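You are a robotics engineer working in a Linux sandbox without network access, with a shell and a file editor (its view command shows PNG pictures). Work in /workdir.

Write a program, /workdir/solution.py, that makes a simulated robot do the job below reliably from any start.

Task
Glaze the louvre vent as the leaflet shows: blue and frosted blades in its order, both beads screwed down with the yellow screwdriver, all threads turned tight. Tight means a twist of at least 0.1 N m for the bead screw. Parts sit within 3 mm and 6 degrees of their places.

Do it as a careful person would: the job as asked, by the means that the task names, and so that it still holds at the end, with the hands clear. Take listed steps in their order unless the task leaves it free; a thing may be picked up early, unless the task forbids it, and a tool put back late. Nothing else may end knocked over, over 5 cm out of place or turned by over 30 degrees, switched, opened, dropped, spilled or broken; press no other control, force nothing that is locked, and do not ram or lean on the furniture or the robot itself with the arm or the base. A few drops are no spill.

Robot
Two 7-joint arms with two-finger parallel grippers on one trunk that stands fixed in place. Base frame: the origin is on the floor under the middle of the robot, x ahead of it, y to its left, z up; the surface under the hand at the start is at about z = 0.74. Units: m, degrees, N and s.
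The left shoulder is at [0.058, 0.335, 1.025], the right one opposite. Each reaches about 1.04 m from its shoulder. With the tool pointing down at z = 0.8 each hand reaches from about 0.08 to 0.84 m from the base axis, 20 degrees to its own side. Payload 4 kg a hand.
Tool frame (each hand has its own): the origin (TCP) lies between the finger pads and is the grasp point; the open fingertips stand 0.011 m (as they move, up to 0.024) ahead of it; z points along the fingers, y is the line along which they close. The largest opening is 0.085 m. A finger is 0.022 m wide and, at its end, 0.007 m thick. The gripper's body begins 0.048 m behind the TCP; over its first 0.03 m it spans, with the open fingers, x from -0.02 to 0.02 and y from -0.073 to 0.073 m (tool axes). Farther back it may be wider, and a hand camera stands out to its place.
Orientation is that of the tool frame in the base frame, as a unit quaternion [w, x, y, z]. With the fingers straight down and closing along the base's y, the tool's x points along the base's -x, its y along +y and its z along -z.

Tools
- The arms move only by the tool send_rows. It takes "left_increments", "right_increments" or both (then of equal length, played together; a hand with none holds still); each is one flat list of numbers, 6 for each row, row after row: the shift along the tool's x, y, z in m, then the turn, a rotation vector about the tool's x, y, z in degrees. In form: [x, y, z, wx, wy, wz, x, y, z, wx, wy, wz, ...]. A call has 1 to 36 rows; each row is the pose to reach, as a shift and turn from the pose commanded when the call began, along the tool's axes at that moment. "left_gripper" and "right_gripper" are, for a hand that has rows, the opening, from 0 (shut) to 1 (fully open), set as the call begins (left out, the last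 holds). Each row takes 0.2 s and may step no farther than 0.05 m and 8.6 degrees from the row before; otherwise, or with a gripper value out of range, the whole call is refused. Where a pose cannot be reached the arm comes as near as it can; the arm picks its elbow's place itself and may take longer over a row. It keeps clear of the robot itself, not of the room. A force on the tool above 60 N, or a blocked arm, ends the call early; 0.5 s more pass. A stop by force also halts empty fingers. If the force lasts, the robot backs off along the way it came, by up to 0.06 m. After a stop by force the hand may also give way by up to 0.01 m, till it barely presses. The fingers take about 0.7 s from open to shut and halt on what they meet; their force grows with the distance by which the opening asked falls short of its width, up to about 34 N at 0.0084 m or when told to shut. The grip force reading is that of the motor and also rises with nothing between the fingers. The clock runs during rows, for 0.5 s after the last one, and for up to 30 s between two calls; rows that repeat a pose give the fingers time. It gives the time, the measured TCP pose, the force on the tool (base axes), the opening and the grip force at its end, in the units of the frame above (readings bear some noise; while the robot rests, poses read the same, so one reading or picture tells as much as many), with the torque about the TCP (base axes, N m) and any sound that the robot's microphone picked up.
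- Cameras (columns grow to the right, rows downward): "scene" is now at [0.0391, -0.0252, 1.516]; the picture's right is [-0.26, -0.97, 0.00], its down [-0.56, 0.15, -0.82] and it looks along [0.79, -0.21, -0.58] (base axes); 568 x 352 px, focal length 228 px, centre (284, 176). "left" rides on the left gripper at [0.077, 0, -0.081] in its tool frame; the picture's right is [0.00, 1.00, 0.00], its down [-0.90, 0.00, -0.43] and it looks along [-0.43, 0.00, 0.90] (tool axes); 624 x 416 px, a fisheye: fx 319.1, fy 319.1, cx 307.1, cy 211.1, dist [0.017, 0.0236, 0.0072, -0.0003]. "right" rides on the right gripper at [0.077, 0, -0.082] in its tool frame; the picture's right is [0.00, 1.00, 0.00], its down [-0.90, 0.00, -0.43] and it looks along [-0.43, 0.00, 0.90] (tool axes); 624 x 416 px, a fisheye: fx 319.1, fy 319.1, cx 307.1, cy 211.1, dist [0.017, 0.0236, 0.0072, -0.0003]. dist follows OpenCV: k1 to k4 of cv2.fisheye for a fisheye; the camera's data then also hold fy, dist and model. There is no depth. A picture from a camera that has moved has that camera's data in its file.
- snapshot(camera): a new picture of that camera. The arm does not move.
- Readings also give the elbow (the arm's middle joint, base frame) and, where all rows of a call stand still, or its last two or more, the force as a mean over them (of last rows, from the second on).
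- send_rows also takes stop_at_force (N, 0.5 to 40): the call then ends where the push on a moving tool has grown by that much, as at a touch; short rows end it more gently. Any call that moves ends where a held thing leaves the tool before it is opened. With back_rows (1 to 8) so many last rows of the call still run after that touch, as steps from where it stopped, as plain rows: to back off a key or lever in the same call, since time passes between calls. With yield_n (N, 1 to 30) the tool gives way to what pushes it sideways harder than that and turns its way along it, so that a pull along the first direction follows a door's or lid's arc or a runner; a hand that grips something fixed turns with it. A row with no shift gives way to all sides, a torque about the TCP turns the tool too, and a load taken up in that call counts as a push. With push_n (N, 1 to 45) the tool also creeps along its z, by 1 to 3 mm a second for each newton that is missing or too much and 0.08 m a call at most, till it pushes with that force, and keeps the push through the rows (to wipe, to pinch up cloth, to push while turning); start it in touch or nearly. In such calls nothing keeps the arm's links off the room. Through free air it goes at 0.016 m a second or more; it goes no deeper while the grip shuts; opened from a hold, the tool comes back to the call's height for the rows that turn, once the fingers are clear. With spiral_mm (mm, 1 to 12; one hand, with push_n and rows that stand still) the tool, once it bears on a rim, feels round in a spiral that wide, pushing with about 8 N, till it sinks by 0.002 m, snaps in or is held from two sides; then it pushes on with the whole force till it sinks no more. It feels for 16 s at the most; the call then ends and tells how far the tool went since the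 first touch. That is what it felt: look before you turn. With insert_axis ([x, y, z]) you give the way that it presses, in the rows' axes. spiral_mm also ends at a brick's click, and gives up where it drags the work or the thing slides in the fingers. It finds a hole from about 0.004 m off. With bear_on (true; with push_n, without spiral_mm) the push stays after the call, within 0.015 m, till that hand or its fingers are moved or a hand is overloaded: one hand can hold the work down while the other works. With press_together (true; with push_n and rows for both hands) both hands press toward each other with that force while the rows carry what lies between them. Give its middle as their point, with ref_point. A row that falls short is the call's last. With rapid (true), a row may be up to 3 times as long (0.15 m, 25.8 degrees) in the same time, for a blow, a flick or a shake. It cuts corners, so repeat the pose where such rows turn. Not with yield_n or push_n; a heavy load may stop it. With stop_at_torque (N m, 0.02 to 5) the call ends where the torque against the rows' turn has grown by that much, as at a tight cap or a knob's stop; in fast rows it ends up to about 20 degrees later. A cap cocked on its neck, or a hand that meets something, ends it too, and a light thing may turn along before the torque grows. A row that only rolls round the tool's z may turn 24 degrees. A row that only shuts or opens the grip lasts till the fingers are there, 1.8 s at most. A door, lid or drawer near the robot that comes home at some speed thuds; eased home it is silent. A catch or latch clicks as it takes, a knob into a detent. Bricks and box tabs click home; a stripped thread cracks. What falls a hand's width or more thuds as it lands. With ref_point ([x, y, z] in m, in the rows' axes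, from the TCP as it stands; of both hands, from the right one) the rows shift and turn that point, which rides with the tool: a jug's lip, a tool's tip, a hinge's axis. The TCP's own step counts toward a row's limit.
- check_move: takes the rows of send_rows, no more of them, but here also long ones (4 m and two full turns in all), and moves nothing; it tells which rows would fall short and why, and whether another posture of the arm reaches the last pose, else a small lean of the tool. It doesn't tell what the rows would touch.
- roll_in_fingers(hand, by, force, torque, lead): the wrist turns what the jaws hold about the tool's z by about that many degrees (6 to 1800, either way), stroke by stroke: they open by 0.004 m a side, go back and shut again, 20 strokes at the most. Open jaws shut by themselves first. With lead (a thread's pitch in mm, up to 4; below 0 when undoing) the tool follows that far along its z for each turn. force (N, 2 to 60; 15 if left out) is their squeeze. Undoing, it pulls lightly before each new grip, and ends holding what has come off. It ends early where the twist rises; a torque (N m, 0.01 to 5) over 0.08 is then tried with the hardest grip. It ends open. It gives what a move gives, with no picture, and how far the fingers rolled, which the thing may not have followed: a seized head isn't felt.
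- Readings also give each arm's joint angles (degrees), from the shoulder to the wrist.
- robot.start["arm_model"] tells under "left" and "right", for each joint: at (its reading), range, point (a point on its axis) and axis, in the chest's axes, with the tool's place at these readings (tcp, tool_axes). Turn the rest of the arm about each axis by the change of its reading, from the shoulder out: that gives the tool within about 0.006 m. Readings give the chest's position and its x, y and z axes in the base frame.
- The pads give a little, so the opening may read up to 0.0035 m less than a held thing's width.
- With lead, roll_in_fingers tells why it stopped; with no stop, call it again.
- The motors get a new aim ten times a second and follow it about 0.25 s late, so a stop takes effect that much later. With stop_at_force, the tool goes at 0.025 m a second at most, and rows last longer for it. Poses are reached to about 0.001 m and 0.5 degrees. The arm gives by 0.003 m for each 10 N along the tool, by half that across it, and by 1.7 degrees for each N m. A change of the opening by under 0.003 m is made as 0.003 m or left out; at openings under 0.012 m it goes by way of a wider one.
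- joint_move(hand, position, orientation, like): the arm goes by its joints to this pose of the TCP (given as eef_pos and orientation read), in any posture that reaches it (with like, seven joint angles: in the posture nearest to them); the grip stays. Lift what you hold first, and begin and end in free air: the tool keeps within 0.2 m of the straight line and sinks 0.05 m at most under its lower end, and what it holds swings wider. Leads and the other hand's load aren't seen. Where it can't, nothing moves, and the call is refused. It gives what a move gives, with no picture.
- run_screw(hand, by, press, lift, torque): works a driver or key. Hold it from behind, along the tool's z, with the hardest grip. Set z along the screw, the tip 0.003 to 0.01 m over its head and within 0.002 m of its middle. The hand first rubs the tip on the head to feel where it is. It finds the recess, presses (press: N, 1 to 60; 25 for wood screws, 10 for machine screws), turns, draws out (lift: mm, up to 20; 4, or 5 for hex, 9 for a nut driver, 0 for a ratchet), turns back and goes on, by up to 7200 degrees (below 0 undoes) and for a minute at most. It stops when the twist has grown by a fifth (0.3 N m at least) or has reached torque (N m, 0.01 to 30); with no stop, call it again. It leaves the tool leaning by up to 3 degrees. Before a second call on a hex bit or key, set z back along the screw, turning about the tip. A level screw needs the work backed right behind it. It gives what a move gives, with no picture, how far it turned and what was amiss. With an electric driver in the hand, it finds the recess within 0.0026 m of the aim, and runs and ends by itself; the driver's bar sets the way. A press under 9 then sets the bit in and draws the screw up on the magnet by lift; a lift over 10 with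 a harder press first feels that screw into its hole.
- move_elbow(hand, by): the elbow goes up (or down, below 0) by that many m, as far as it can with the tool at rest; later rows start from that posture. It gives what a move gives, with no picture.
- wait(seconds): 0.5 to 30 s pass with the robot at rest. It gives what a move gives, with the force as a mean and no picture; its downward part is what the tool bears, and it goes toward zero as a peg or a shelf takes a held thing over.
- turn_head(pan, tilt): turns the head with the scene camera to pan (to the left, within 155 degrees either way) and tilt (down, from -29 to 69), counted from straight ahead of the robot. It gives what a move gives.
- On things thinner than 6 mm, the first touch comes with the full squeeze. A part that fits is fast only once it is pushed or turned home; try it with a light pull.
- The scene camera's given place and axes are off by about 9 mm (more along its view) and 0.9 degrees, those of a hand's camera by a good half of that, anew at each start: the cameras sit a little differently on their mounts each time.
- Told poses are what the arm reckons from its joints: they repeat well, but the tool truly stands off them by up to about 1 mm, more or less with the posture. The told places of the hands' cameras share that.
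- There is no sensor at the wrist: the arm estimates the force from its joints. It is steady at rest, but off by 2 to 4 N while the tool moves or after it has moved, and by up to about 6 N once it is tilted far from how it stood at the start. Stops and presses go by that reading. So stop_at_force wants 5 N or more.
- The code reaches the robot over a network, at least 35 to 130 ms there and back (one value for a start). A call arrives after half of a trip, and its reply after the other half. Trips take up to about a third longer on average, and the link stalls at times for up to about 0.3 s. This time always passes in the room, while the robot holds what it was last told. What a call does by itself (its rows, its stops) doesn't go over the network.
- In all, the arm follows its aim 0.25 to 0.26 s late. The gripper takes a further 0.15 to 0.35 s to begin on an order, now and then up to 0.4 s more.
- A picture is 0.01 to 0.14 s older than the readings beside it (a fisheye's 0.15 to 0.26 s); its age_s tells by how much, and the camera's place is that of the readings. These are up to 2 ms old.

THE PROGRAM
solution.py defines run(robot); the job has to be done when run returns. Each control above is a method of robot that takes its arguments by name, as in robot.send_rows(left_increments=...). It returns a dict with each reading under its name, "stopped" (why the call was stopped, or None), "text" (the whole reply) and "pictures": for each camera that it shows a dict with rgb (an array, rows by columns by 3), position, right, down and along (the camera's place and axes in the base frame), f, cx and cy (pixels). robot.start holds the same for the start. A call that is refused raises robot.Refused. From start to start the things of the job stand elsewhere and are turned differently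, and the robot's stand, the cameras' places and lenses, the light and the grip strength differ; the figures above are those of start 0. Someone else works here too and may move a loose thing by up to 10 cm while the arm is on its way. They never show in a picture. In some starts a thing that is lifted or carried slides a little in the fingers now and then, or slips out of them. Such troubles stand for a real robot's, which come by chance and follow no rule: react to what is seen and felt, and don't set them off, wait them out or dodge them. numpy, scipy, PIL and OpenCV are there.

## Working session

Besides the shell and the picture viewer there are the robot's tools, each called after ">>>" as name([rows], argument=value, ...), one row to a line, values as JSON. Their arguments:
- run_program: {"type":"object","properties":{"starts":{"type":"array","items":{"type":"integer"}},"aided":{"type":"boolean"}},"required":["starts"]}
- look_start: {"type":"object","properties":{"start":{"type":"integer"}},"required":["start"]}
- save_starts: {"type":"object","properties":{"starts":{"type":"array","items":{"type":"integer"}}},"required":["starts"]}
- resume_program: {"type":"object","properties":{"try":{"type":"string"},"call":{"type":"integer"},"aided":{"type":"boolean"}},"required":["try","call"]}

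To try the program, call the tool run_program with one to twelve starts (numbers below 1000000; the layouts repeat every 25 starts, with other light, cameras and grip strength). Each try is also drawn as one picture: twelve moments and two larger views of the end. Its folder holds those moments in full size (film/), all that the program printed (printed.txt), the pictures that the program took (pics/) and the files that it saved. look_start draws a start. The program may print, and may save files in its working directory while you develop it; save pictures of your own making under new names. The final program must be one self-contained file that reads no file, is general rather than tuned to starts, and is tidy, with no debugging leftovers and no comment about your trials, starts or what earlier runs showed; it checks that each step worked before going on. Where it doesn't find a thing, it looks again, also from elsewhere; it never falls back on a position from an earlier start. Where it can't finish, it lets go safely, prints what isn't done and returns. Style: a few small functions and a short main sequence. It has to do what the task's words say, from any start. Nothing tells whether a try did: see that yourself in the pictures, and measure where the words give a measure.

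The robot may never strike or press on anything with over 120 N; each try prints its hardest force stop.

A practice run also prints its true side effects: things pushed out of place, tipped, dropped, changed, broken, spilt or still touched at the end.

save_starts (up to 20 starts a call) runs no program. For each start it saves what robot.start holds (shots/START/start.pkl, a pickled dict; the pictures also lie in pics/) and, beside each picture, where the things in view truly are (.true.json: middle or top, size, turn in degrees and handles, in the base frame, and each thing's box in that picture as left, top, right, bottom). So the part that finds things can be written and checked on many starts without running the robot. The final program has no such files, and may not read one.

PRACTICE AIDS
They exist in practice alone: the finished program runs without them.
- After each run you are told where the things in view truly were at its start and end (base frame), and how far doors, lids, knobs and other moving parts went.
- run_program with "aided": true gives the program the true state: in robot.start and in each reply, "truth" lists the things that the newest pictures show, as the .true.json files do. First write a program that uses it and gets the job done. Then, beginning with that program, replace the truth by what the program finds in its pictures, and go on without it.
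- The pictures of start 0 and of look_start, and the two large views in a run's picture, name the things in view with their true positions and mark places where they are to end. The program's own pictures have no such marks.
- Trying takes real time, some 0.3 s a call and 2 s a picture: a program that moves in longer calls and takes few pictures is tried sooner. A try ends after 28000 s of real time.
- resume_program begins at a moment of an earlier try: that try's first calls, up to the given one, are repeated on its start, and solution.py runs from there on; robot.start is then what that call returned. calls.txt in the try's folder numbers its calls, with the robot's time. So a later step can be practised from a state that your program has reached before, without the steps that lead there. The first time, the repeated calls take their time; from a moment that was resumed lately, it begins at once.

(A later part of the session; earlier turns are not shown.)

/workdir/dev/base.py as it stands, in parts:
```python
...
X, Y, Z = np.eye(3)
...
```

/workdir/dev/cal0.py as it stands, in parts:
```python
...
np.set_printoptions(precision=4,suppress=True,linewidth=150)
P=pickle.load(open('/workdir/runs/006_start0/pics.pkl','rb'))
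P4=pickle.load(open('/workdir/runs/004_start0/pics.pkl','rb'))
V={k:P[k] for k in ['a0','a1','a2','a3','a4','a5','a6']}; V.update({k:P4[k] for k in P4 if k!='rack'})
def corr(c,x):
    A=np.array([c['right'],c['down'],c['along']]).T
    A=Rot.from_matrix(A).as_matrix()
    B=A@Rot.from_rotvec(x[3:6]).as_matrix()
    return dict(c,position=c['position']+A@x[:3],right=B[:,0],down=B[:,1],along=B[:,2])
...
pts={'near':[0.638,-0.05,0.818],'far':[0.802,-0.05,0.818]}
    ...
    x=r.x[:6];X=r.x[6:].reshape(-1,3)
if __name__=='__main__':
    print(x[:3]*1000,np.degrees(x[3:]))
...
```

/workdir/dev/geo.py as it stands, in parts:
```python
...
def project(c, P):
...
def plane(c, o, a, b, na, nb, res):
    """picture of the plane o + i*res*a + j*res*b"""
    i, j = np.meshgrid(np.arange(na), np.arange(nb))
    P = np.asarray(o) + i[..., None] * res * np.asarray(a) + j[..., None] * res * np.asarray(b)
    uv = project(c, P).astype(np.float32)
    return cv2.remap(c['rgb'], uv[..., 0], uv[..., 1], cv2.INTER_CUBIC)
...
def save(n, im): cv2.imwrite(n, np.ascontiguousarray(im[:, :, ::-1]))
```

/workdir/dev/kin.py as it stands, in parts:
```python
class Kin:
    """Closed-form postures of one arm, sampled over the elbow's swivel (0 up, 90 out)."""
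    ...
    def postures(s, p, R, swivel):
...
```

```bash
cd /workdir; cat > dev/meas.py <<'E'
from cal0 import *
# known points; per-view small pose corrections
Xk=X.copy()
for i,n in enumerate(names):
    if n[0] in 'AB': Xk[i]=pts[n]
keys=list(V)
def g(v):
    Q=Xk.copy(); Q[0]=[0.72-v[6],-0.05,v[7]]; Q[1]=[0.72+v[6],-0.05,v[7]]
    D=v[8:].reshape(-1,6)
    e=[(project(corr(V[k],v[:6]+D[keys.index(k)]),Q[i])-uv)/0.2 for k,i,uv,_ in obs]
    return np.concatenate(e+[(D/[.0005,.0005,.0005,.002,.002,.002]).ravel()])
r=least_squares(g,np.r_[x,0.0825,0.818,np.zeros(6*len(keys))],loss='soft_l1',x_scale=0.001)
x=r.x[:6]; D=r.x[8:].reshape(-1,6)
C={k:corr(V[k],x+D[i]) for i,k in enumerate(keys)}
def grid(im,o0,o1,res,s0,s1,step=0.01):
    im=im.copy()
    for ax,(o,s) in enumerate(((o0,s0),(o1,s1))):
        n=im.shape[1-ax]
        for t in np.arange(-2000,2000)*step:
            i=int(round((t-o)*s/res))
            if 0<=i<n:
                if ax==0: im[::4,i]=(0,255,255); cv2.putText(im,'%d'%round(t*1000),(i+1,10),0,0.33,(255,255,255))
                else: im[i,::4]=(0,255,255); cv2.putText(im,'%d'%round(t*1000),(0,i-1),0,0.33,(255,255,255))
    return im
if __name__=='__main__':
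    print(x[:3]*1000,np.degrees(x[3:]),r.x[6:8]); pickle.dump((C,x),open('/workdir/dev/cal0.pkl','wb'))
    res=0.0002; zt=r.x[7]
    ims=[]
    for k,x0 in (('a6',0.615),('frame3',0.615),('leaf2',0.775),('a5',0.775)):
        im=plane(C[k],[x0+0.05,0.11,zt],[0,-1,0],[-1,0,0],1600,250,res)
        ims.append(grid(im,0.16,x0+0.05-0.72,res,-1,-1))
    save('/tmp/m.png',np.vstack(ims))
E
cd dev; python3 meas.py
```

```text
[ 0.0303  5.0573 -5.6123] [-0.3856 -0.2466 -0.212 ] [0.082  0.8189]
```

View /tmp/m.png

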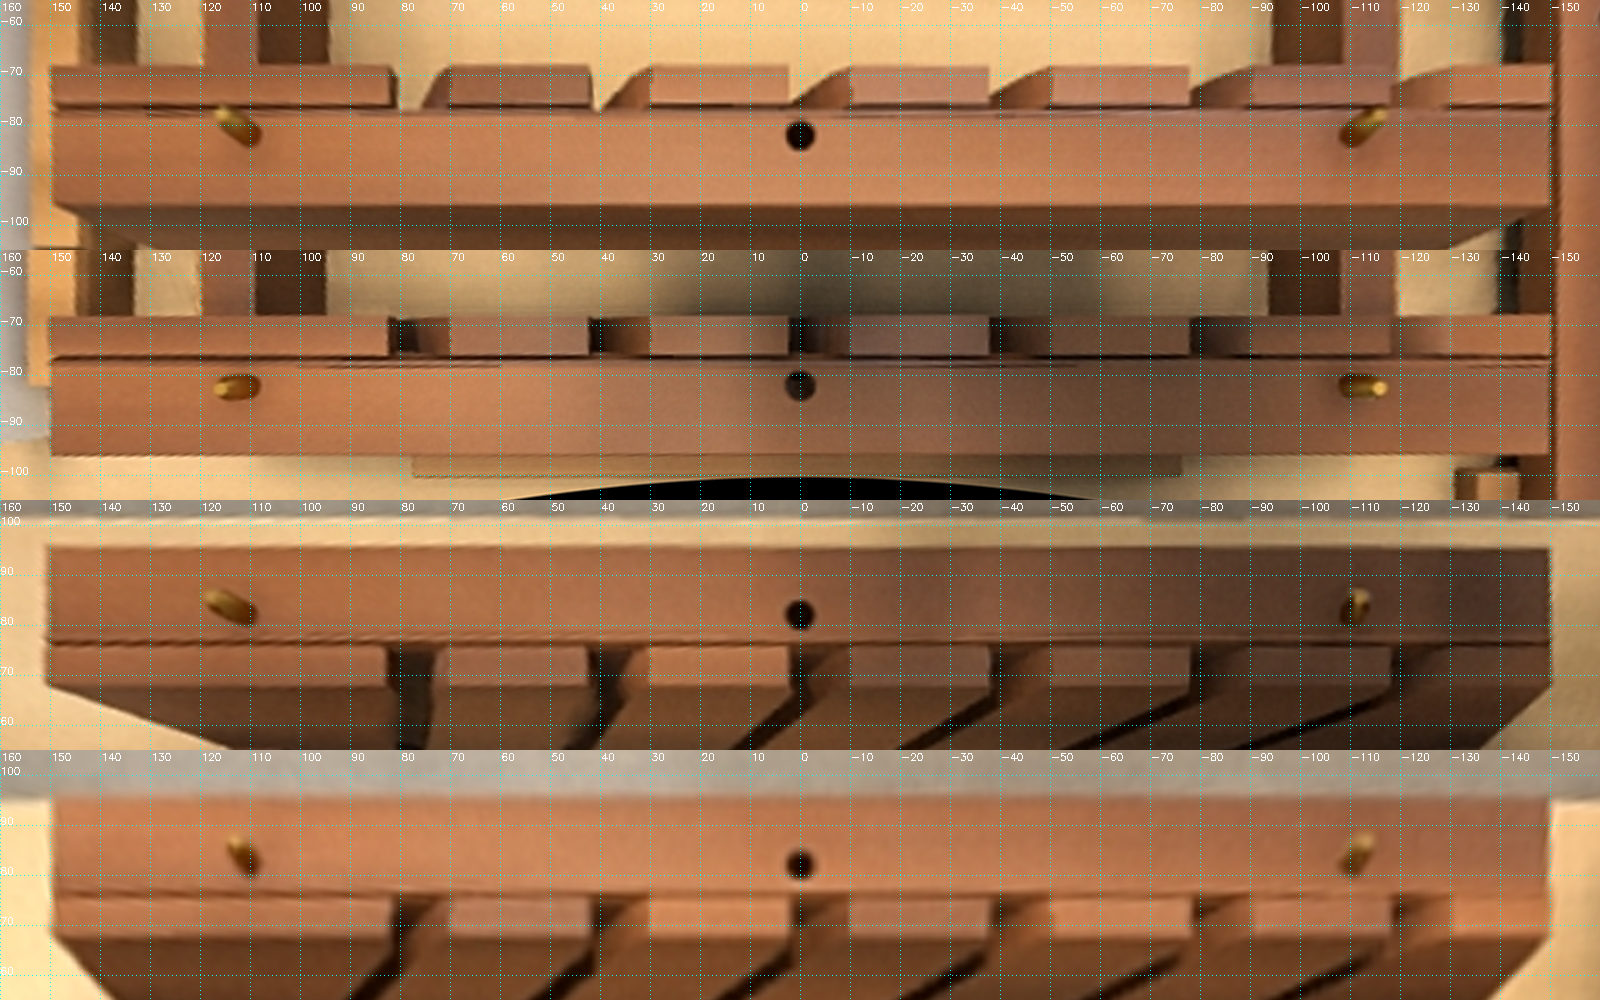

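```bash
cd /workdir/dev; cat > m2.py <<'E'
from geo import *
C,x=pickle.load(open('cal0.pkl','rb'))
src=open('meas.py').read(); exec(src[src.index('def grid'):src.index("if __name__")])
res=0.0002; ims=[]
for k in ('a6','frame2','frame3'):
    im=plane(C[k],[0.72+0.068,0.11,0.83],[0,-1,0],[0,0,-1],1600,400,res)
    im=(255*(im/255.)**0.55).astype(np.uint8)
    ims.append(grid(im,0.16,0.075,res,-1,-1))
save('/tmp/m.png',np.vstack(ims))
P=pickle.load(open('/workdir/runs/006_start0/pics.pkl','rb'))
ims=[]
for k,a,b in (('g0',[-1,0,0],-0.1),('g1',[-1,0,0],-0.1),('g2',[-1,0,0],-0.1)):
    im=plane(P[k],[0.5+0.13,-0.1,1.25],[-1,0,0],[0,0,-1],520,580,0.0005)
    im=(255*(im/255.)**0.5).astype(np.uint8)
    ims.append(grid(im,0.13,0.25,0.0005,-1,-1,0.02))
save('/tmp/m2.png',np.hstack(ims))
E
python3 m2.py
```

```text
(no output)
```

View /tmp/m.png

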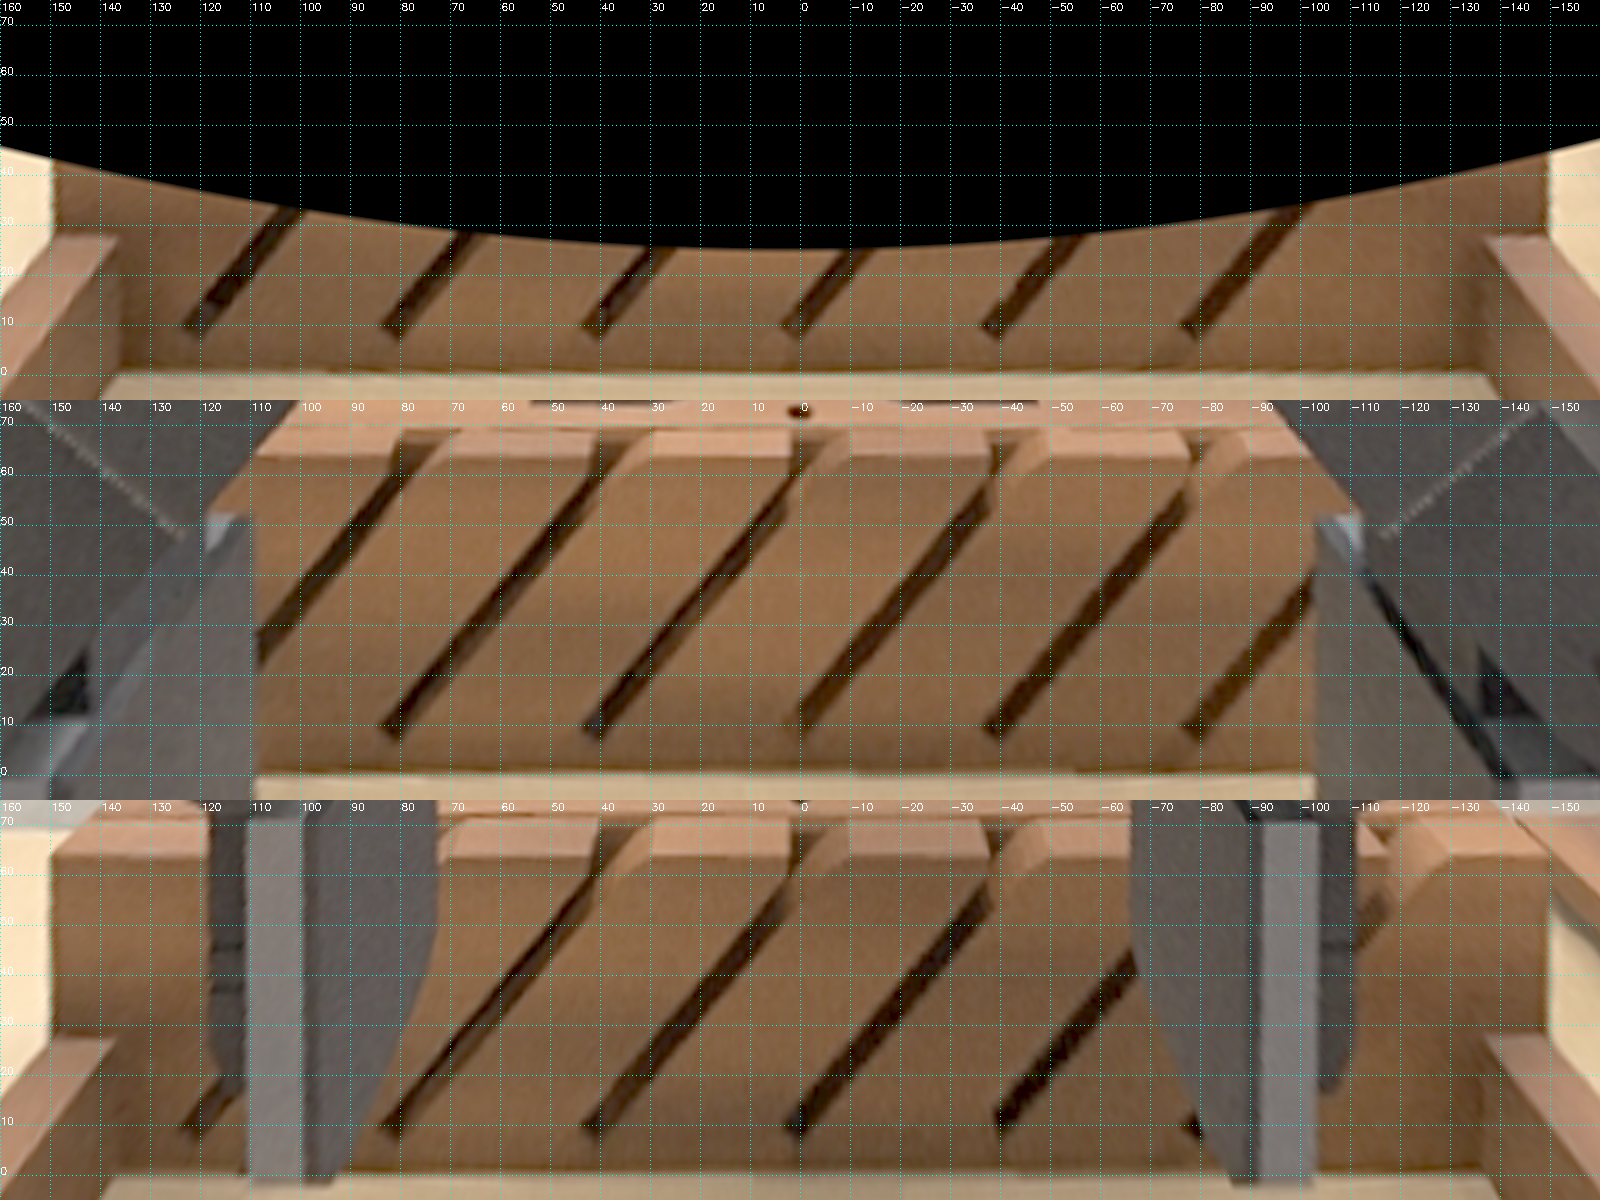

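View /tmp/m2.png

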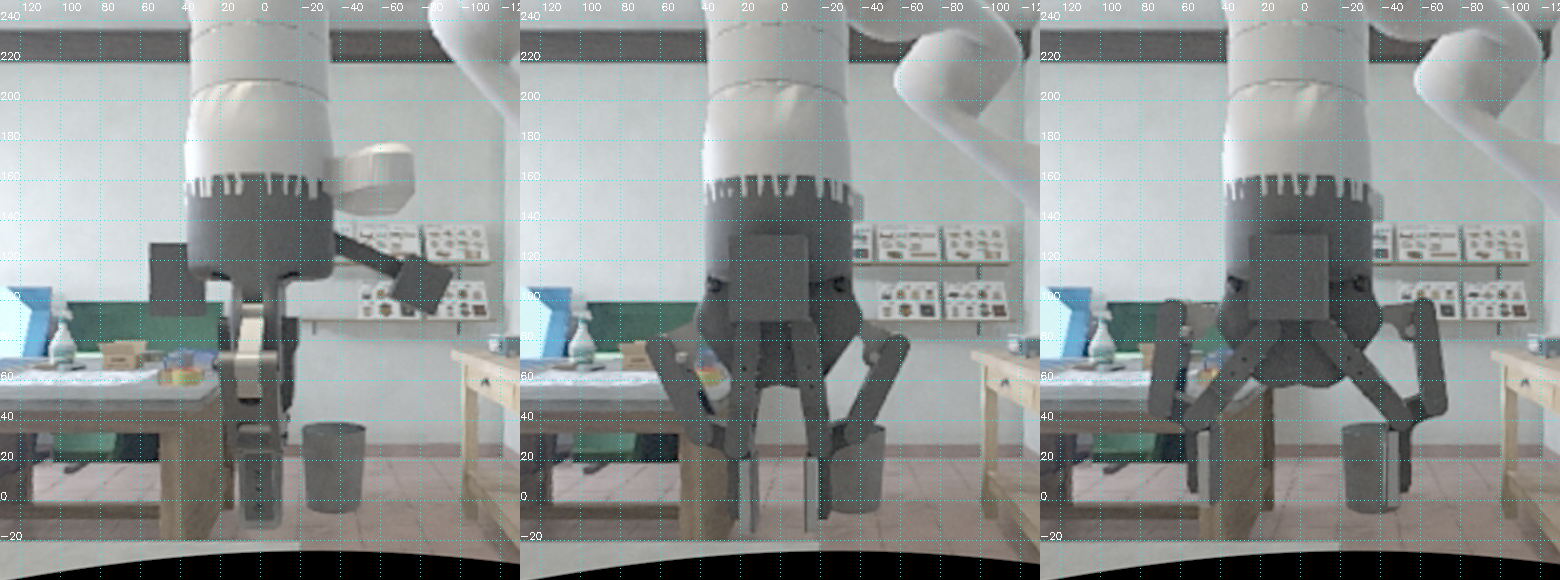

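```bash
cd /workdir; cat > dev/base.py <<'E'
import numpy as np, cv2, pickle
from scipy.spatial.transform import Rotation as Rot

X, Y, Z = np.eye(3)
DOWN = np.diag([-1.0, 1.0, -1.0])
np.set_printoptions(precision=4, suppress=True, linewidth=200)
def rot(axis, deg):
    return Rot.from_rotvec(np.radians(deg) * np.asarray(axis, float) / np.linalg.norm(axis)).as_matrix()
def qmat(q):
    return Rot.from_quat([q[1], q[2], q[3], q[0]]).as_matrix()
def mquat(R):
    x, y, z, w = Rot.from_matrix(R).as_quat()
    return [w, x, y, z]
PICS = {}
class Arm:
    def __init__(s, robot, side, start0):
        s.robot, s.side = robot, side
        s.K = Kin(start0, side)
        s.take(robot.start); s.sync()
    def take(s, r):
        s.r = r
        s.p = np.array(r[s.side + '_eef_pos']); s.R = qmat(r[s.side + '_orientation'])
        s.gap = r[s.side + '_finger_gap']; s.f = np.array(r[s.side + '_contact_force']); s.t = np.array(r[s.side + '_torque'])
        s.q = r[s.side + '_joint angles']
        return r
    def sync(s):
        s.cp, s.cR = s.p.copy(), s.R.copy()
    def rows(s, poses):
        out = []
        for p, R in poses:
            out += list(s.cR.T @ (p - s.cp)) + list(np.degrees(Rot.from_matrix(s.cR.T @ R).as_rotvec()))
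        return [float(v) for v in out]
    def path(s, ways, step=0.04, turn=8.0):
        p0, R0, out = s.cp, s.cR, []
        for p, R in ways:
            p = np.asarray(p, float)
            v = Rot.from_matrix(R0.T @ R).as_rotvec()
            n = max(1, int(np.ceil(max(np.linalg.norm(p - p0) / step, np.degrees(np.linalg.norm(v)) / turn))))
            out += [(p0 + (p - p0) * k / n, R0 @ Rot.from_rotvec(v * k / n).as_matrix()) for k in range(1, n + 1)]
            p0, R0 = p, R
        return out
    def send(s, poses, grip=None, **kw):
        for i in range(0, len(poses), 36):
            part = poses[i:i + 36]
            a = {s.side + '_increments': s.rows(part)}
            if grip is not None: a[s.side + '_gripper'] = float(np.clip(grip / 0.085, 0, 1))
            r = s.take(s.robot.send_rows(**a, **kw))
            s.cp, s.cR = part[-1]
            extra = [k for k in r if ' ' in k and not any(w in k for w in ('joint', 'chest', 'head pan', 'so far'))]
            if extra: print('   EXTRA', [(k, r[k]) for k in extra])
            if r['stopped']:
                print('   STOP', s.side, r['stopped']); s.sync(); break
        return r
    def go(s, p=None, R=None, grip=None, step=0.04, turn=8.0, hold=0, free=True, **kw):
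        p = s.cp if p is None else np.asarray(p, float); R = s.cR if R is None else R
        if free: s.sync()
        poses = s.path([(p, R)], step, turn)
        return s.send(poses + [poses[-1]] * hold, grip, **kw)
    def grip(s, w):
        return s.send([(s.cp, s.cR)], w)
    def err(s):
        return np.round((s.p - s.cp) * 1000, 1), np.round(np.degrees(Rot.from_matrix(s.R @ s.cR.T).as_rotvec()), 2)
    def log(s, n):
        print(n, s.side[0], 't', s.r['time'], s.p, 'err', *s.err(), 'gap', s.gap, 'F', s.f, 'T', s.t, 'q', np.round(s.q).astype(int), 'el', np.round(s.r[s.side + '_elbow'], 2))
    def snap(s, n):
        r = s.robot.snapshot(camera=s.side); c = r['pictures'][s.side]; c['tcp'] = s.p; c['R'] = s.R
        c['all'] = {k: v for k, v in r.items() if k not in ('pictures', 'text')}; PICS[n] = c
        pickle.dump(PICS, open('pics.pkl', 'wb'))
        return c
    def jm(s, p, R, sw, like=None):
        p = np.asarray(p, float)
        Q, E, S = s.K.postures(p, R, np.arange(-30, 100, 3.0))
        m = np.minimum(Q - s.K.lim[:, 0], s.K.lim[:, 1] - Q); m[:, 3] = 99
        c = ((S - sw) / 20) ** 2 + (np.clip(15 - m, 0, 99) ** 2).sum(1) / 100 + (Q[:, 1] < 0) * 20 + (Q[:, 5] < 0) * 20
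        if like is not None: c = np.abs(Q - like).sum(1)
        q = Q[np.argmin(c)]
        r = s.take(s.robot.joint_move(hand=s.side, position=[float(v) for v in p], orientation=mquat(R), like=[float(v) for v in q]))
        s.cp, s.cR = p, R
        return r
E
cat > dev/e3.py <<'E'
def run(robot):
    L, R = Arm(robot, 'left', robot.start), Arm(robot, 'right', robot.start)
    B = np.array([0.695, -0.05, 0.755]); F = B + [0.025, 0, 0]
    T = rot(Y, -20) @ DOWN
    u = rot(X, 40) @ -Z
    L.jm(B + [-0.1, 0.25, 0.22], T, 0); L.log('home')
    R.jm(F + [-0.1, -0.15, 0.22], T, 30); R.log('home')
    for slot, k in enumerate([1, 0, 3, 2, 5, 4]):
        top = B + [0, 0.21 + 0.036 * k, 0.07]
        L.go(top + [0, 0, 0.07], T, grip=0.02, hold=1); L.log('over')
        if slot < 2: L.snap(f'over{slot}')
        L.go(top + [0, 0, -0.002], T, step=0.02); L.grip(0); L.log('gripped')
        L.go(top + [0, 0, 0.10], T, step=0.02); L.log('lifted')
        if slot < 2: L.snap(f'lifted{slot}')
        H = np.array([B[0] - 0.08, B[1] + 0.08, 0.97])
        L.go(H + [0, 0.033, 0], rot(X, -90) @ T); L.log('offer')
        R.go(H + [0, -0.09, 0], rot(X, 90) @ T, grip=0.03); R.log('before')
        if slot < 2: R.snap(f'before{slot}')
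        R.go(H + [0, -0.033, 0], step=0.02); R.grip(0); R.log('taken')
        L.grip(0.03); L.go(H + [0, 0.11, 0]); L.log('away')
        seat = F + [0, 0.1 - 0.04 * slot, 0.0355] - u * 0.033
        R.go(seat - u * 0.085, rot(X, 40) @ T); R.log('pre')
        L.go(seat + [0, 0.05, 0.14], rot(X, -45) @ DOWN if 0 else rot(X, -50) @ rot(Y, -5) @ DOWN, grip=0.085) if 0 else None
        L.go(seat + [0.0, 0.07, 0.13], rot(X, -50) @ rot(Y, -5) @ DOWN, grip=0.085, hold=1); L.log('watch')
        L.snap(f'watch{slot}'); R.snap(f'own{slot}')
        R.go(seat + u * 0.003, step=0.005, stop_at_force=8); R.log('in')
        R.grip(0.014); R.go(seat - u * 0.07, step=0.02); R.log('out')
        if slot in (0, 5): L.snap(f'done{slot}')
        L.go(B + [-0.03, 0.25, 0.2], T)
    R.go(F + [-0.05, 0, 0.2], T, grip=0.085); R.snap('end')
E
cat dev/base.py dev/kin.py dev/e3.py > solution.py
```

```text
(no output)
```

>>> run_program(starts=[0])

```text
start 0: the program ran to its end; ended at 190 s after 120 calls; force stops 0; side effects: louvre blade1 broken; louvre blade0 was dropped, not set down; louvre blade2 was dropped, not set down; louvre blade3 was dropped, not set down; picture: runs/007_start0/film.png
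truly, at the start (base frame, m): blue blade middle [0.695, 0.196, 0.79], turned -90.0 degrees; frosted blade middle [0.695, 0.16, 0.79], turned -90.0 degrees; frosted blade middle [0.695, 0.268, 0.79], turned -90.0 degrees; blue blade middle [0.695, 0.232, 0.79], turned -90.0 degrees; frosted blade middle [0.695, 0.34, 0.79], turned -90.0 degrees; blue blade middle [0.695, 0.304, 0.79], turned -90.0 degrees; glazing bead middle [0.695, -0.265, 0.768], turned 0.0 degrees; glazing bead middle [0.695, -0.325, 0.768], turned 0.0 degrees; bead screw middle [0.579, -0.15, 0.764], turned -162.0 degrees; bead screw middle [0.524, -0.329, 0.749], turned -6.0 degrees; louvre frame middle [0.72, -0.05, 0.79], turned -90.0 degrees; louvre job board middle [0.695, -0.05, 0.755], turned -90.0 degrees; cross screwdriver middle [0.74, -0.41, 0.77], turned 0.0 degrees
truly, at the end (base frame, m): blue blade middle [0.644, 0.12, 0.786], turned -96.0 degrees; frosted blade middle [-12.575, -8.661, -59.987], turned -112.0 degrees; frosted blade middle [0.666, 0.174, 0.773], turned 6.0 degrees; blue blade middle [0.665, 0.179, 0.778], turned 98.0 degrees; frosted blade middle [0.691, 0.258, 0.773], turned 95.0 degrees; blue blade middle [0.681, 0.17, 0.783], turned 94.0 degrees; glazing bead middle [0.695, -0.265, 0.768], turned 0.0 degrees; glazing bead middle [0.695, -0.325, 0.768], turned 0.0 degrees; bead screw middle [0.579, -0.15, 0.764], turned -162.0 degrees; bead screw middle [0.524, -0.329, 0.749], turned -6.0 degrees; louvre frame middle [0.72, -0.051, 0.79], turned -90.0 degrees; louvre job board middle [0.695, -0.05, 0.755], turned -90.0 degrees; cross screwdriver middle [0.74, -0.41, 0.77], turned 0.0 degrees
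F [-1.7  0.5 -0.9] T [ 0.09 -0.18 -0.01] q [-20  44 -44  80  44  52 147] el [0.33 0.44 1.33]
   EXTRA [('the left upper arm leant on something, up to 24 N', ''), ('stopped in row 6 (left hand)', 'the arm was blocked (upper arm on something outside); the commanded pose is now the measured one')]
   STOP left stopped in row 6 (left hand): the arm was blocked (upper arm on something outside); the commanded pose is now the measured one
offer l t 164.9 [0.6654 0.2132 0.9434] err [0. 0. 0.] [0. 0. 0.] gap 0.0048 F [-0.6 -2.3  2.6] T [0.47 0.16 0.19] q [-37  52 -64  88  27  38 154] el [0.32 0.54 1.29]
   EXTRA [('the left upper arm leant on something, up to 12 N', '')]
before r t 167.7 [ 0.6152 -0.0592  0.9693] err [ 0.2  0.8 -0.7] [ 0.07 -0.09 -0.11] gap 0.03 F [-1.9 -0.9 -1. ] T [ 0.24 -0.16  0.11] q [-43 103 -92 104  37  11 155] el [ 0.35 -0.62  0.94]
   EXTRA [('the left upper arm leant on something, up to 8 N', '')]
   EXTRA [('left_mean force', [-0.13, 0.9, -1.11]), ('right_mean force', [-2.11, -0.32, 2.04]), ('the left upper arm leant on something, up to 6 N', '')]
taken r t 170.8 [ 0.6149 -0.0034  0.9705] err [-0.1 -0.4  0.5] [ 0.17  0.05 -0.12] gap 0.0 F [-2.2 -0.3  2. ] T [-0.32  0.11  0.  ] q [-36 100 -89 104  38   2 152] el [ 0.39 -0.58  0.96]
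   EXTRA [('left_mean force', [0.54, 0.97, -0.49]), ('right_mean force', [-2.13, -0.31, 2.08]), ('the left upper arm leant on something, up to 6 N', '')]
   EXTRA [('the left upper arm leant on something, up to 6 N', '')]
away l t 174.1 [0.6149 0.1417 0.9701] err [-0.1  1.7  0.1] [-0.23  0.32  0.36] gap 0.03 F [0.3 0.6 1. ] T [0.13 0.03 0.02] q [-33  44 -63  96  26  32 144] el [0.3  0.49 1.33]
pre r t 176.0 [ 0.7207 -0.2257  0.8816] err [0.7 0.1 0.7] [ 0.09 -0.02  0.42] gap 0.0 F [-1.5  1.1  1. ] T [-0.16 -0.04 -0.02] q [-39  72 -74  78  41  41 154] el [ 0.36 -0.59  1.16]
watch l t 178.3 [ 0.7188 -0.1021  0.946 ] err [-1.2 -0.9  0.2] [-0.08 -0.32 -0.29] gap 0.0853 F [-0.2  0.   0.3] T [-0.05  0.24  0.13] q [ -1  72 -67  47  21  52 152] el [0.46 0.34 1.16]
in r t 182.7 [ 0.7201 -0.1694  0.8127] err [ 0.1 -0.1 -0.8] [-0.45  0.1  -0.12] gap 0.0 F [-0.8  1.4  1.5] T [-0.36  0.03  0.11] q [-33  75 -66  82  45  30 148] el [ 0.4  -0.56  1.14]
   EXTRA [('left_mean force', [-0.36, 0.0, 0.42]), ('right_mean force', [-0.77, 1.36, 1.46])]
out r t 185.3 [ 0.7205 -0.2164  0.8702] err [ 0.5 -0.2  0.8] [-0.03 -0.09 -0.37] gap 0.014 F [-1.7  0.5  0.6] T [-0.08 -0.04 -0.07] q [-38  72 -72  80  42  38 152] el [ 0.37 -0.59  1.16]
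```

```bash
cd /workdir; head -32 runs/007_start0/printed.txt | cut -c1-260; grep -E "^(in|gripped|taken)|STOP|EXTRA" runs/007_start0/printed.txt | cut -c1-170
```

```text
home l t 3.9 [0.5948 0.1996 0.9747] err [-0.2 -0.4 -0.3] [ 0.04 -0.04 -0.23] gap 0.0853 F [-0.3  0.3  1.3] T [0.04 0.13 0.03] q [ 15  24  -3  94  10  44 157] el [0.23 0.29 1.41]
home r t 6.1 [ 0.6202 -0.1999  0.975 ] err [0.2 0.1 0. ] [-0.11  0.3  -0.02] gap 0.0853 F [-1.8  2.  -0.1] T [-0.46 -0.29  0.07] q [-14  36 -50  87  44  56 132] el [ 0.29 -0.4   1.37]
over l t 7.7 [0.6948 0.1967 0.8947] err [-0.2  0.7 -0.3] [-0.04 -0.04  0.23] gap 0.0204 F [-0.9 -0.1 -0.2] T [ 0.16 -0.04  0.03] q [ 12  41  -3  80  11  41 158] el [0.33 0.28 1.34]
   EXTRA [('left_mean force', [0.79, 0.47, 1.39]), ('right_mean force', [-2.03, 0.29, 0.79])]
gripped l t 10.5 [0.695  0.196  0.8233] err [0.  0.  0.3] [-0.02  0.08  0.11] gap 0.0052 F [0.7 0.4 1.4] T [-0.03  0.3   0.1 ] q [ 13  46  -2  83  11  32 157] el [0.36 0.27 1.32]
lifted l t 12.3 [0.6947 0.1967 0.925 ] err [-0.3  0.7  0. ] [-0.04  0.19  0.23] gap 0.0048 F [ 0.4  1.  -2.9] T [0.1  0.25 0.1 ] q [ 12  39  -3  77  10  45 160] el [0.32 0.28 1.35]
   EXTRA [('the left upper arm leant on something, up to 31 N', ''), ('stopped in row 9 (left hand)', 'the arm was blocked (upper arm on something outside); the commanded pose is now the measured one')]
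   STOP left stopped in row 9 (left hand): the arm was blocked (upper arm on something outside); the commanded pose is now the measured one
offer l t 14.5 [0.6486 0.1187 0.9499] err [0. 0. 0.] [0. 0. 0.] gap 0.0048 F [-0.7  0.4 -3.1] T [-0.07  0.02  0.14] q [-35  55 -62  95   2  23 170] el [0.33 0.54 1.27]
   EXTRA [('the left upper arm leant on something, up to 21 N', '')]
before r t 17.7 [ 0.6147 -0.059   0.9705] err [-0.3  1.   0.5] [ 0.02 -0.33  0.13] gap 0.03 F [-2.9  0.   0.1] T [-0.02  0.   -0.16] q [-43 103 -92 104  40  12 152] el [ 0.35 -0.62  0.93]
   EXTRA [('the left upper arm leant on something, up to 17 N', '')]
   EXTRA [('left_mean force', [-0.1, -0.26, -0.53]), ('right_mean force', [-3.08, -0.29, 1.51]), ('the left upper arm leant on something, up to 17 N', '')]
taken r t 20.1 [ 0.6156 -0.0038  0.9705] err [ 0.6 -0.8  0.5] [ 0.03  0.16 -0.2 ] gap 0.0 F [-2.1 -0.5  1.5] T [-0.12  0.22 -0.09] q [-36 100 -89 104  40   3 150] el [ 0.39 -0.58  0.96]
   EXTRA [('left_mean force', [-0.2, 0.48, -0.7]), ('right_mean force', [-1.54, -1.32, 0.57]), ('the left upper arm leant on something, up to 17 N', '')]
   EXTRA [('the left upper arm leant on something, up to 58 N', ''), ('stopped in row 2 (left hand)', 'the arm was blocked (upper arm on something outside); the commanded pose is now the measured one')]
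   STOP left stopped in row 2 (left hand): the arm was blocked (upper arm on something outside); the commanded pose is now the measured one
away l t 23.0 [0.6322 0.094  0.9577] err [0. 0. 0.] [0. 0. 0.] gap 0.03 F [0.3 1.1 0.4] T [-0.02  0.22  0.  ] q [-34  55 -64  97   5  21 167] el [0.34 0.53 1.27]
pre r t 25.0 [ 0.7201 -0.0264  0.8804] err [ 0.1 -0.6 -0.5] [0.02 0.06 0.19] gap 0.0 F [-1.3 -1.3 -0.8] T [ 0.17 -0.04  0.12] q [-16  65 -60  77  40  28 136] el [ 0.42 -0.44  1.21]
watch l t 26.5 [0.7199 0.0985 0.9457] err [-0.1 -0.3 -0.1] [ 0.    0.03 -0.07] gap 0.0853 F [0.5 0.  0.5] T [0.13 0.22 0.04] q [-21  68 -61  57   6  59 169] el [0.42 0.48 1.19]
in r t 30.8 [0.7196 0.0325 0.8126] err [-0.4  1.8 -0.9] [0.02 0.06 0.19] gap 0.0 F [-2.2 -0.9  1.7] T [ 0.07 -0.16  0.12] q [ -7  70 -53  75  42  20 132] el [ 0.45 -0.38  1.17]
   EXTRA [('left_mean force', [0.22, -0.16, 0.33]), ('right_mean force', [-2.2, 0.04, 0.44])]
out r t 33.3 [ 0.7197 -0.0165  0.8696] err [-0.3 -0.3  0.2] [0.12 0.06 0.21] gap 0.014 F [-1.7 -0.5  0.5] T [ 0.08 -0.04  0.05] q [-14  66 -59  77  40  26 135] el [ 0.43 -0.43  1.2 ]
over l t 36.9 [0.6948 0.1596 0.8937] err [-0.2 -0.4 -1.3] [ 0.09 -0.15  0.13] gap 0.0204 F [ 0.1 -0.6  0.3] T [0.14 0.24 0.15] q [  2  46 -30  76  38  48 137] el [0.36 0.32 1.32]
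   EXTRA [('left_mean force', [-0.39, 0.43, 0.74]), ('right_mean force', [-1.75, -0.21, -0.11])]
gripped l t 39.9 [0.6951 0.1599 0.8231] err [ 0.1 -0.1  0.1] [ 0.15  0.08 -0.21] gap 0.0048 F [-0.2  0.5  0.8] T [0.05 0.2  0.07] q [  4  51 -26  80  42  40 132] el [0.38 0.32 1.29]
lifted l t 41.7 [0.6949 0.1608 0.9249] err [-0.1  0.8 -0.1] [0.09 0.19 0.13] gap 0.0048 F [-1.5 -0.1 -1.7] T [ 0.17 -0.08 -0.05] q [  2  44 -30  74  36  52 140] el [0.35 0.33 1.33]
   EXTRA [('the left upper arm leant on something, up to 33 N', ''), ('stopped in row 8 (left hand)', 'the arm was blocked (upper arm on something outside); the commanded pose is now the measured one')]
   STOP left stopped in row 8 (left hand): the arm was blocked (upper arm on something outside); the commanded pose is now the measured one
offer l t 43.9 [0.6483 0.1028 0.9507] err [0. 0. 0.] [0. 0. 0.] gap 0.0048 F [-2.4 -3.1  0.6] T [ 0.38 -0.04  0.49] q [-34  57 -67  95  18  22 154] el [0.34 0.54 1.26]
   EXTRA [('the left upper arm leant on something, up to 43 N', '')]
before r t 46.0 [ 0.615  -0.0612  0.9698] err [ 0.  -1.2 -0.2] [-0.09 -0.07  0.05] gap 0.03 F [-4.5 -1.6  2.1] T [-0.36  0.07 -0.18] q [-43 103 -92 104  40  12 152] el [ 0.35 -0.62  0.94]
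   EXTRA [('left_mean force', [0.79, 0.47, 1.39]), ('right_mean force', [-2.03, 0.29, 0.79])]
gripped l t 10.5 [0.695  0.196  0.8233] err [0.  0.  0.3] [-0.02  0.08  0.11] gap 0.0052 F [0.7 0.4 1.4] T [-0.03  0.3   0.1 ] q [ 13  46  -2  83  11  32 157] el [0.36 0.
   EXTRA [('the left upper arm leant on something, up to 31 N', ''), ('stopped in row 9 (left hand)', 'the arm was blocked (upper arm on something outside); the commanded
   STOP left stopped in row 9 (left hand): the arm was blocked (upper arm on something outside); the commanded pose is now the measured one
   EXTRA [('the left upper arm leant on something, up to 21 N', '')]
   EXTRA [('the left upper arm leant on something, up to 17 N', '')]
   EXTRA [('left_mean force', [-0.1, -0.26, -0.53]), ('right_mean force', [-3.08, -0.29, 1.51]), ('the left upper arm leant on something, up to 17 N', '')]
taken r t 20.1 [ 0.6156 -0.0038  0.9705] err [ 0.6 -0.8  0.5] [ 0.03  0.16 -0.2 ] gap 0.0 F [-2.1 -0.5  1.5] T [-0.12  0.22 -0.09] q [-36 100 -89 104  40   3 150] el [ 0.
   EXTRA [('left_mean force', [-0.2, 0.48, -0.7]), ('right_mean force', [-1.54, -1.32, 0.57]), ('the left upper arm leant on something, up to 17 N', '')]
   EXTRA [('the left upper arm leant on something, up to 58 N', ''), ('stopped in row 2 (left hand)', 'the arm was blocked (upper arm on something outside); the commanded
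   STOP left stopped in row 2 (left hand): the arm was blocked (upper arm on something outside); the commanded pose is now the measured one
in r t 30.8 [0.7196 0.0325 0.8126] err [-0.4  1.8 -0.9] [0.02 0.06 0.19] gap 0.0 F [-2.2 -0.9  1.7] T [ 0.07 -0.16  0.12] q [ -7  70 -53  75  42  20 132] el [ 0.45 -0.38 
   EXTRA [('left_mean force', [0.22, -0.16, 0.33]), ('right_mean force', [-2.2, 0.04, 0.44])]
   EXTRA [('left_mean force', [-0.39, 0.43, 0.74]), ('right_mean force', [-1.75, -0.21, -0.11])]
gripped l t 39.9 [0.6951 0.1599 0.8231] err [ 0.1 -0.1  0.1] [ 0.15  0.08 -0.21] gap 0.0048 F [-0.2  0.5  0.8] T [0.05 0.2  0.07] q [  4  51 -26  80  42  40 132] el [0.38
   EXTRA [('the left upper arm leant on something, up to 33 N', ''), ('stopped in row 8 (left hand)', 'the arm was blocked (upper arm on something outside); the commanded
   STOP left stopped in row 8 (left hand): the arm was blocked (upper arm on something outside); the commanded pose is now the measured one
   EXTRA [('the left upper arm leant on something, up to 43 N', '')]
   EXTRA [('the left upper arm leant on something, up to 43 N', '')]
   EXTRA [('left_mean force', [-0.28, 0.11, -0.8]), ('right_mean force', [-3.09, -0.62, 1.32]), ('the left upper arm leant on something, up to 41 N', '')]
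taken r t 48.5 [ 0.6159 -0.0012  0.9706] err [0.9 1.8 0.6] [-0.04  0.25  0.05] gap 0.0 F [-2.1  1.9  0.7] T [-0.1   0.05 -0.14] q [-36 100 -89 104  41   3 149] el [ 0.39 
   EXTRA [('left_mean force', [0.25, 0.0, 0.14]), ('right_mean force', [-2.8, 0.45, 1.03]), ('the left upper arm leant on something, up to 41 N', '')]
   EXTRA [('the left upper arm leant on something, up to 58 N', ''), ('stopped in row 2 (left hand)', 'the arm was blocked (upper arm on something outside); the commanded
   STOP left stopped in row 2 (left hand): the arm was blocked (upper arm on something outside); the commanded pose is now the measured one
in r t 59.3 [ 0.7202 -0.009   0.8134] err [ 0.2  0.3 -0.1] [-0.09  0.16 -0.03] gap 0.0 F [-1.7  1.2  0.6] T [-0.24 -0.13 -0.01] q [-12  70 -56  78  45  21 133] el [ 0.44 
   EXTRA [('left_mean force', [-0.38, 0.45, 0.56]), ('right_mean force', [-1.67, 1.22, 0.58])]
   EXTRA [('left_mean force', [-0.32, 1.38, 0.08]), ('right_mean force', [-2.58, -0.03, -0.69])]
gripped l t 68.4 [0.6945 0.268  0.8232] err [-0.5  0.   0.2] [ 0.02 -0.17 -0.11] gap 0.0048 F [-0.4  1.3  0.1] T [-0.03  0.15  0.01] q [-13  50 -35  86  50  38 136] el [0
   EXTRA [('the left upper arm leant on something, up to 19 N', ''), ('stopped in row 7 (left hand)', 'the arm was blocked (upper arm on something outside); the commanded
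   STOP left stopped in row 7 (left hand): the arm was blocked (upper arm on something outside); the commanded pose is now the measured one
   EXTRA [('the left upper arm leant on something, up to 20 N', '')]
   EXTRA [('the left upper arm leant on something, up to 13 N', '')]
   EXTRA [('left_mean force', [-1.08, 0.58, -1.55]), ('right_mean force', [-2.69, -0.74, 0.12]), ('the left upper arm leant on something, up to 11 N', '')]
taken r t 78.0 [ 0.6152 -0.0036  0.9707] err [ 0.2 -0.6  0.7] [ 0.38 -0.15  0.05] gap 0.0 F [-2.7 -0.6  0.2] T [ 0.03  0.02 -0.19] q [-36 101 -89 104  41   3 150] el [ 0.
   EXTRA [('left_mean force', [-0.79, 0.23, -0.6]), ('right_mean force', [-2.65, -0.72, 0.2]), ('the left upper arm leant on something, up to 11 N', '')]
   EXTRA [('the left upper arm leant on something, up to 21 N', '')]
in r t 90.1 [ 0.7199 -0.0497  0.8137] err [-0.1 -0.4  0.2] [ 0.24 -0.02  0.09] gap 0.0 F [-3.5 -0.4  0.9] T [-0.12 -0.49 -0.08] q [-18  71 -58  80  44  22 138] el [ 0.43 
   EXTRA [('left_mean force', [-0.26, -0.36, 0.46]), ('right_mean force', [-3.48, -0.37, 0.93])]
   EXTRA [('left_mean force', [0.42, 0.35, 0.51]), ('right_mean force', [-1.75, -0.03, 0.27])]
gripped l t 100.5 [0.6945 0.2325 0.8226] err [-0.5  0.5 -0.4] [0.11 0.08 0.02] gap 0.0048 F [0.4 0.  0.6] T [0.04 0.38 0.16] q [ -9  52 -36  84  52  40 132] el [0.38 0.39
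   EXTRA [('the left upper arm leant on something, up to 27 N', ''), ('stopped in row 7 (left hand)', 'the arm was blocked (upper arm on something outside); the commanded
   STOP left stopped in row 7 (left hand): the arm was blocked (upper arm on something outside); the commanded pose is now the measured one
   EXTRA [('the left upper arm leant on something, up to 10 N', '')]
   EXTRA [('the left upper arm leant on something, up to 5 N', '')]
   EXTRA [('left_mean force', [-0.53, 1.28, -1.5]), ('right_mean force', [-3.25, -0.92, 0.23]), ('the left upper arm leant on something, up to 5 N', '')]
taken r t 110.1 [ 0.6149 -0.0031  0.9705] err [-0.1 -0.1  0.5] [ 0.16 -0.03 -0.2 ] gap 0.0 F [-3.2 -0.9  0.2] T [ 0.06 -0.06 -0.14] q [-36 100 -89 104  38   2 152] el [ 0
   EXTRA [('left_mean force', [-0.36, 1.24, -0.49]), ('right_mean force', [-3.29, -0.93, 0.22]), ('the left upper arm leant on something, up to 5 N', '')]
in r t 120.5 [ 0.7192 -0.0891  0.8124] err [-0.8  0.2 -1.1] [-0.2   0.35  0.13] gap 0.0 F [-1.9 -0.1 -0.3] T [ 0.07 -0.18  0.17] q [-23  72 -60  81  43  24 142] el [ 0.42
   EXTRA [('left_mean force', [0.22, -1.09, 0.7]), ('right_mean force', [-1.66, 0.54, 1.15])]
   EXTRA [('left_mean force', [-0.51, 1.33, -0.06]), ('right_mean force', [-1.27, -1.09, 0.87])]
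gripped l t 129.4 [0.6952 0.3393 0.8229] err [ 0.2 -0.7 -0.1] [ 0.13 -0.15 -0.09] gap 0.0048 F [-0.4  1.6 -0.3] T [-0.09 -0.03  0.14] q [-23  52 -39  86  52  39 142] el [
   EXTRA [('the left upper arm leant on something, up to 54 N', ''), ('stopped in row 6 (left hand)', 'the arm was blocked (upper arm on something outside); the commanded
   STOP left stopped in row 6 (left hand): the arm was blocked (upper arm on something outside); the commanded pose is now the measured one
   EXTRA [('the left upper arm leant on something, up to 39 N', '')]
   EXTRA [('the left upper arm leant on something, up to 33 N', '')]
   EXTRA [('left_mean force', [-0.23, 0.29, -0.42]), ('right_mean force', [-2.79, 0.57, 1.21]), ('the left upper arm leant on something, up to 26 N', '')]
taken r t 137.8 [ 0.6153 -0.0033  0.9682] err [ 0.3 -0.3 -1.8] [0.12 0.23 0.21] gap 0.0 F [-2.9  0.4  1.1] T [-0.26 -0.01 -0.16] q [-36 101 -89 103  37   3 153] el [ 0.39
   EXTRA [('left_mean force', [-0.79, 0.52, 0.4]), ('right_mean force', [-3.03, 0.46, 1.08]), ('the left upper arm leant on something, up to 26 N', '')]
   EXTRA [('the left upper arm leant on something, up to 31 N', '')]
in r t 150.9 [ 0.7203 -0.1297  0.8122] err [ 0.3 -0.4 -1.3] [-0.36 -0.22  0.03] gap 0.0 F [-2.5 -0.3  0.5] T [ 0.09 -0.14  0.07] q [-28  74 -64  82  46  27 144] el [ 0.41
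   EXTRA [('left_mean force', [0.28, 0.82, -0.57]), ('right_mean force', [-2.47, -0.32, 0.52])]
   EXTRA [('left_mean force', [-0.09, 0.06, 0.7]), ('right_mean force', [-2.74, -0.1, 1.89])]
gripped l t 161.5 [0.6947 0.3049 0.8226] err [-0.3  0.9 -0.4] [-0.09  0.08 -0.13] gap 0.0048 F [-0.2 -0.3  0.7] T [-0.02  0.02  0.02] q [-18  51 -38  86  51  38 140] el [
   EXTRA [('the left upper arm leant on something, up to 24 N', ''), ('stopped in row 6 (left hand)', 'the arm was blocked (upper arm on something outside); the commanded
   STOP left stopped in row 6 (left hand): the arm was blocked (upper arm on something outside); the commanded pose is now the measured one
   EXTRA [('the left upper arm leant on something, up to 12 N', '')]
   EXTRA [('the left upper arm leant on something, up to 8 N', '')]
   EXTRA [('left_mean force', [-0.13, 0.9, -1.11]), ('right_mean force', [-2.11, -0.32, 2.04]), ('the left upper arm leant on something, up to 6 N', '')]
taken r t 170.8 [ 0.6149 -0.0034  0.9705] err [-0.1 -0.4  0.5] [ 0.17  0.05 -0.12] gap 0.0 F [-2.2 -0.3  2. ] T [-0.32  0.11  0.  ] q [-36 100 -89 104  38   2 152] el [ 0
   EXTRA [('left_mean force', [0.54, 0.97, -0.49]), ('right_mean force', [-2.13, -0.31, 2.08]), ('the left upper arm leant on something, up to 6 N', '')]
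   EXTRA [('the left upper arm leant on something, up to 6 N', '')]
in r t 182.7 [ 0.7201 -0.1694  0.8127] err [ 0.1 -0.1 -0.8] [-0.45  0.1  -0.12] gap 0.0 F [-0.8  1.4  1.5] T [-0.36  0.03  0.11] q [-33  75 -66  82  45  30 148] el [ 0.4 
   EXTRA [('left_mean force', [-0.36, 0.0, 0.42]), ('right_mean force', [-0.77, 1.36, 1.46])]
```

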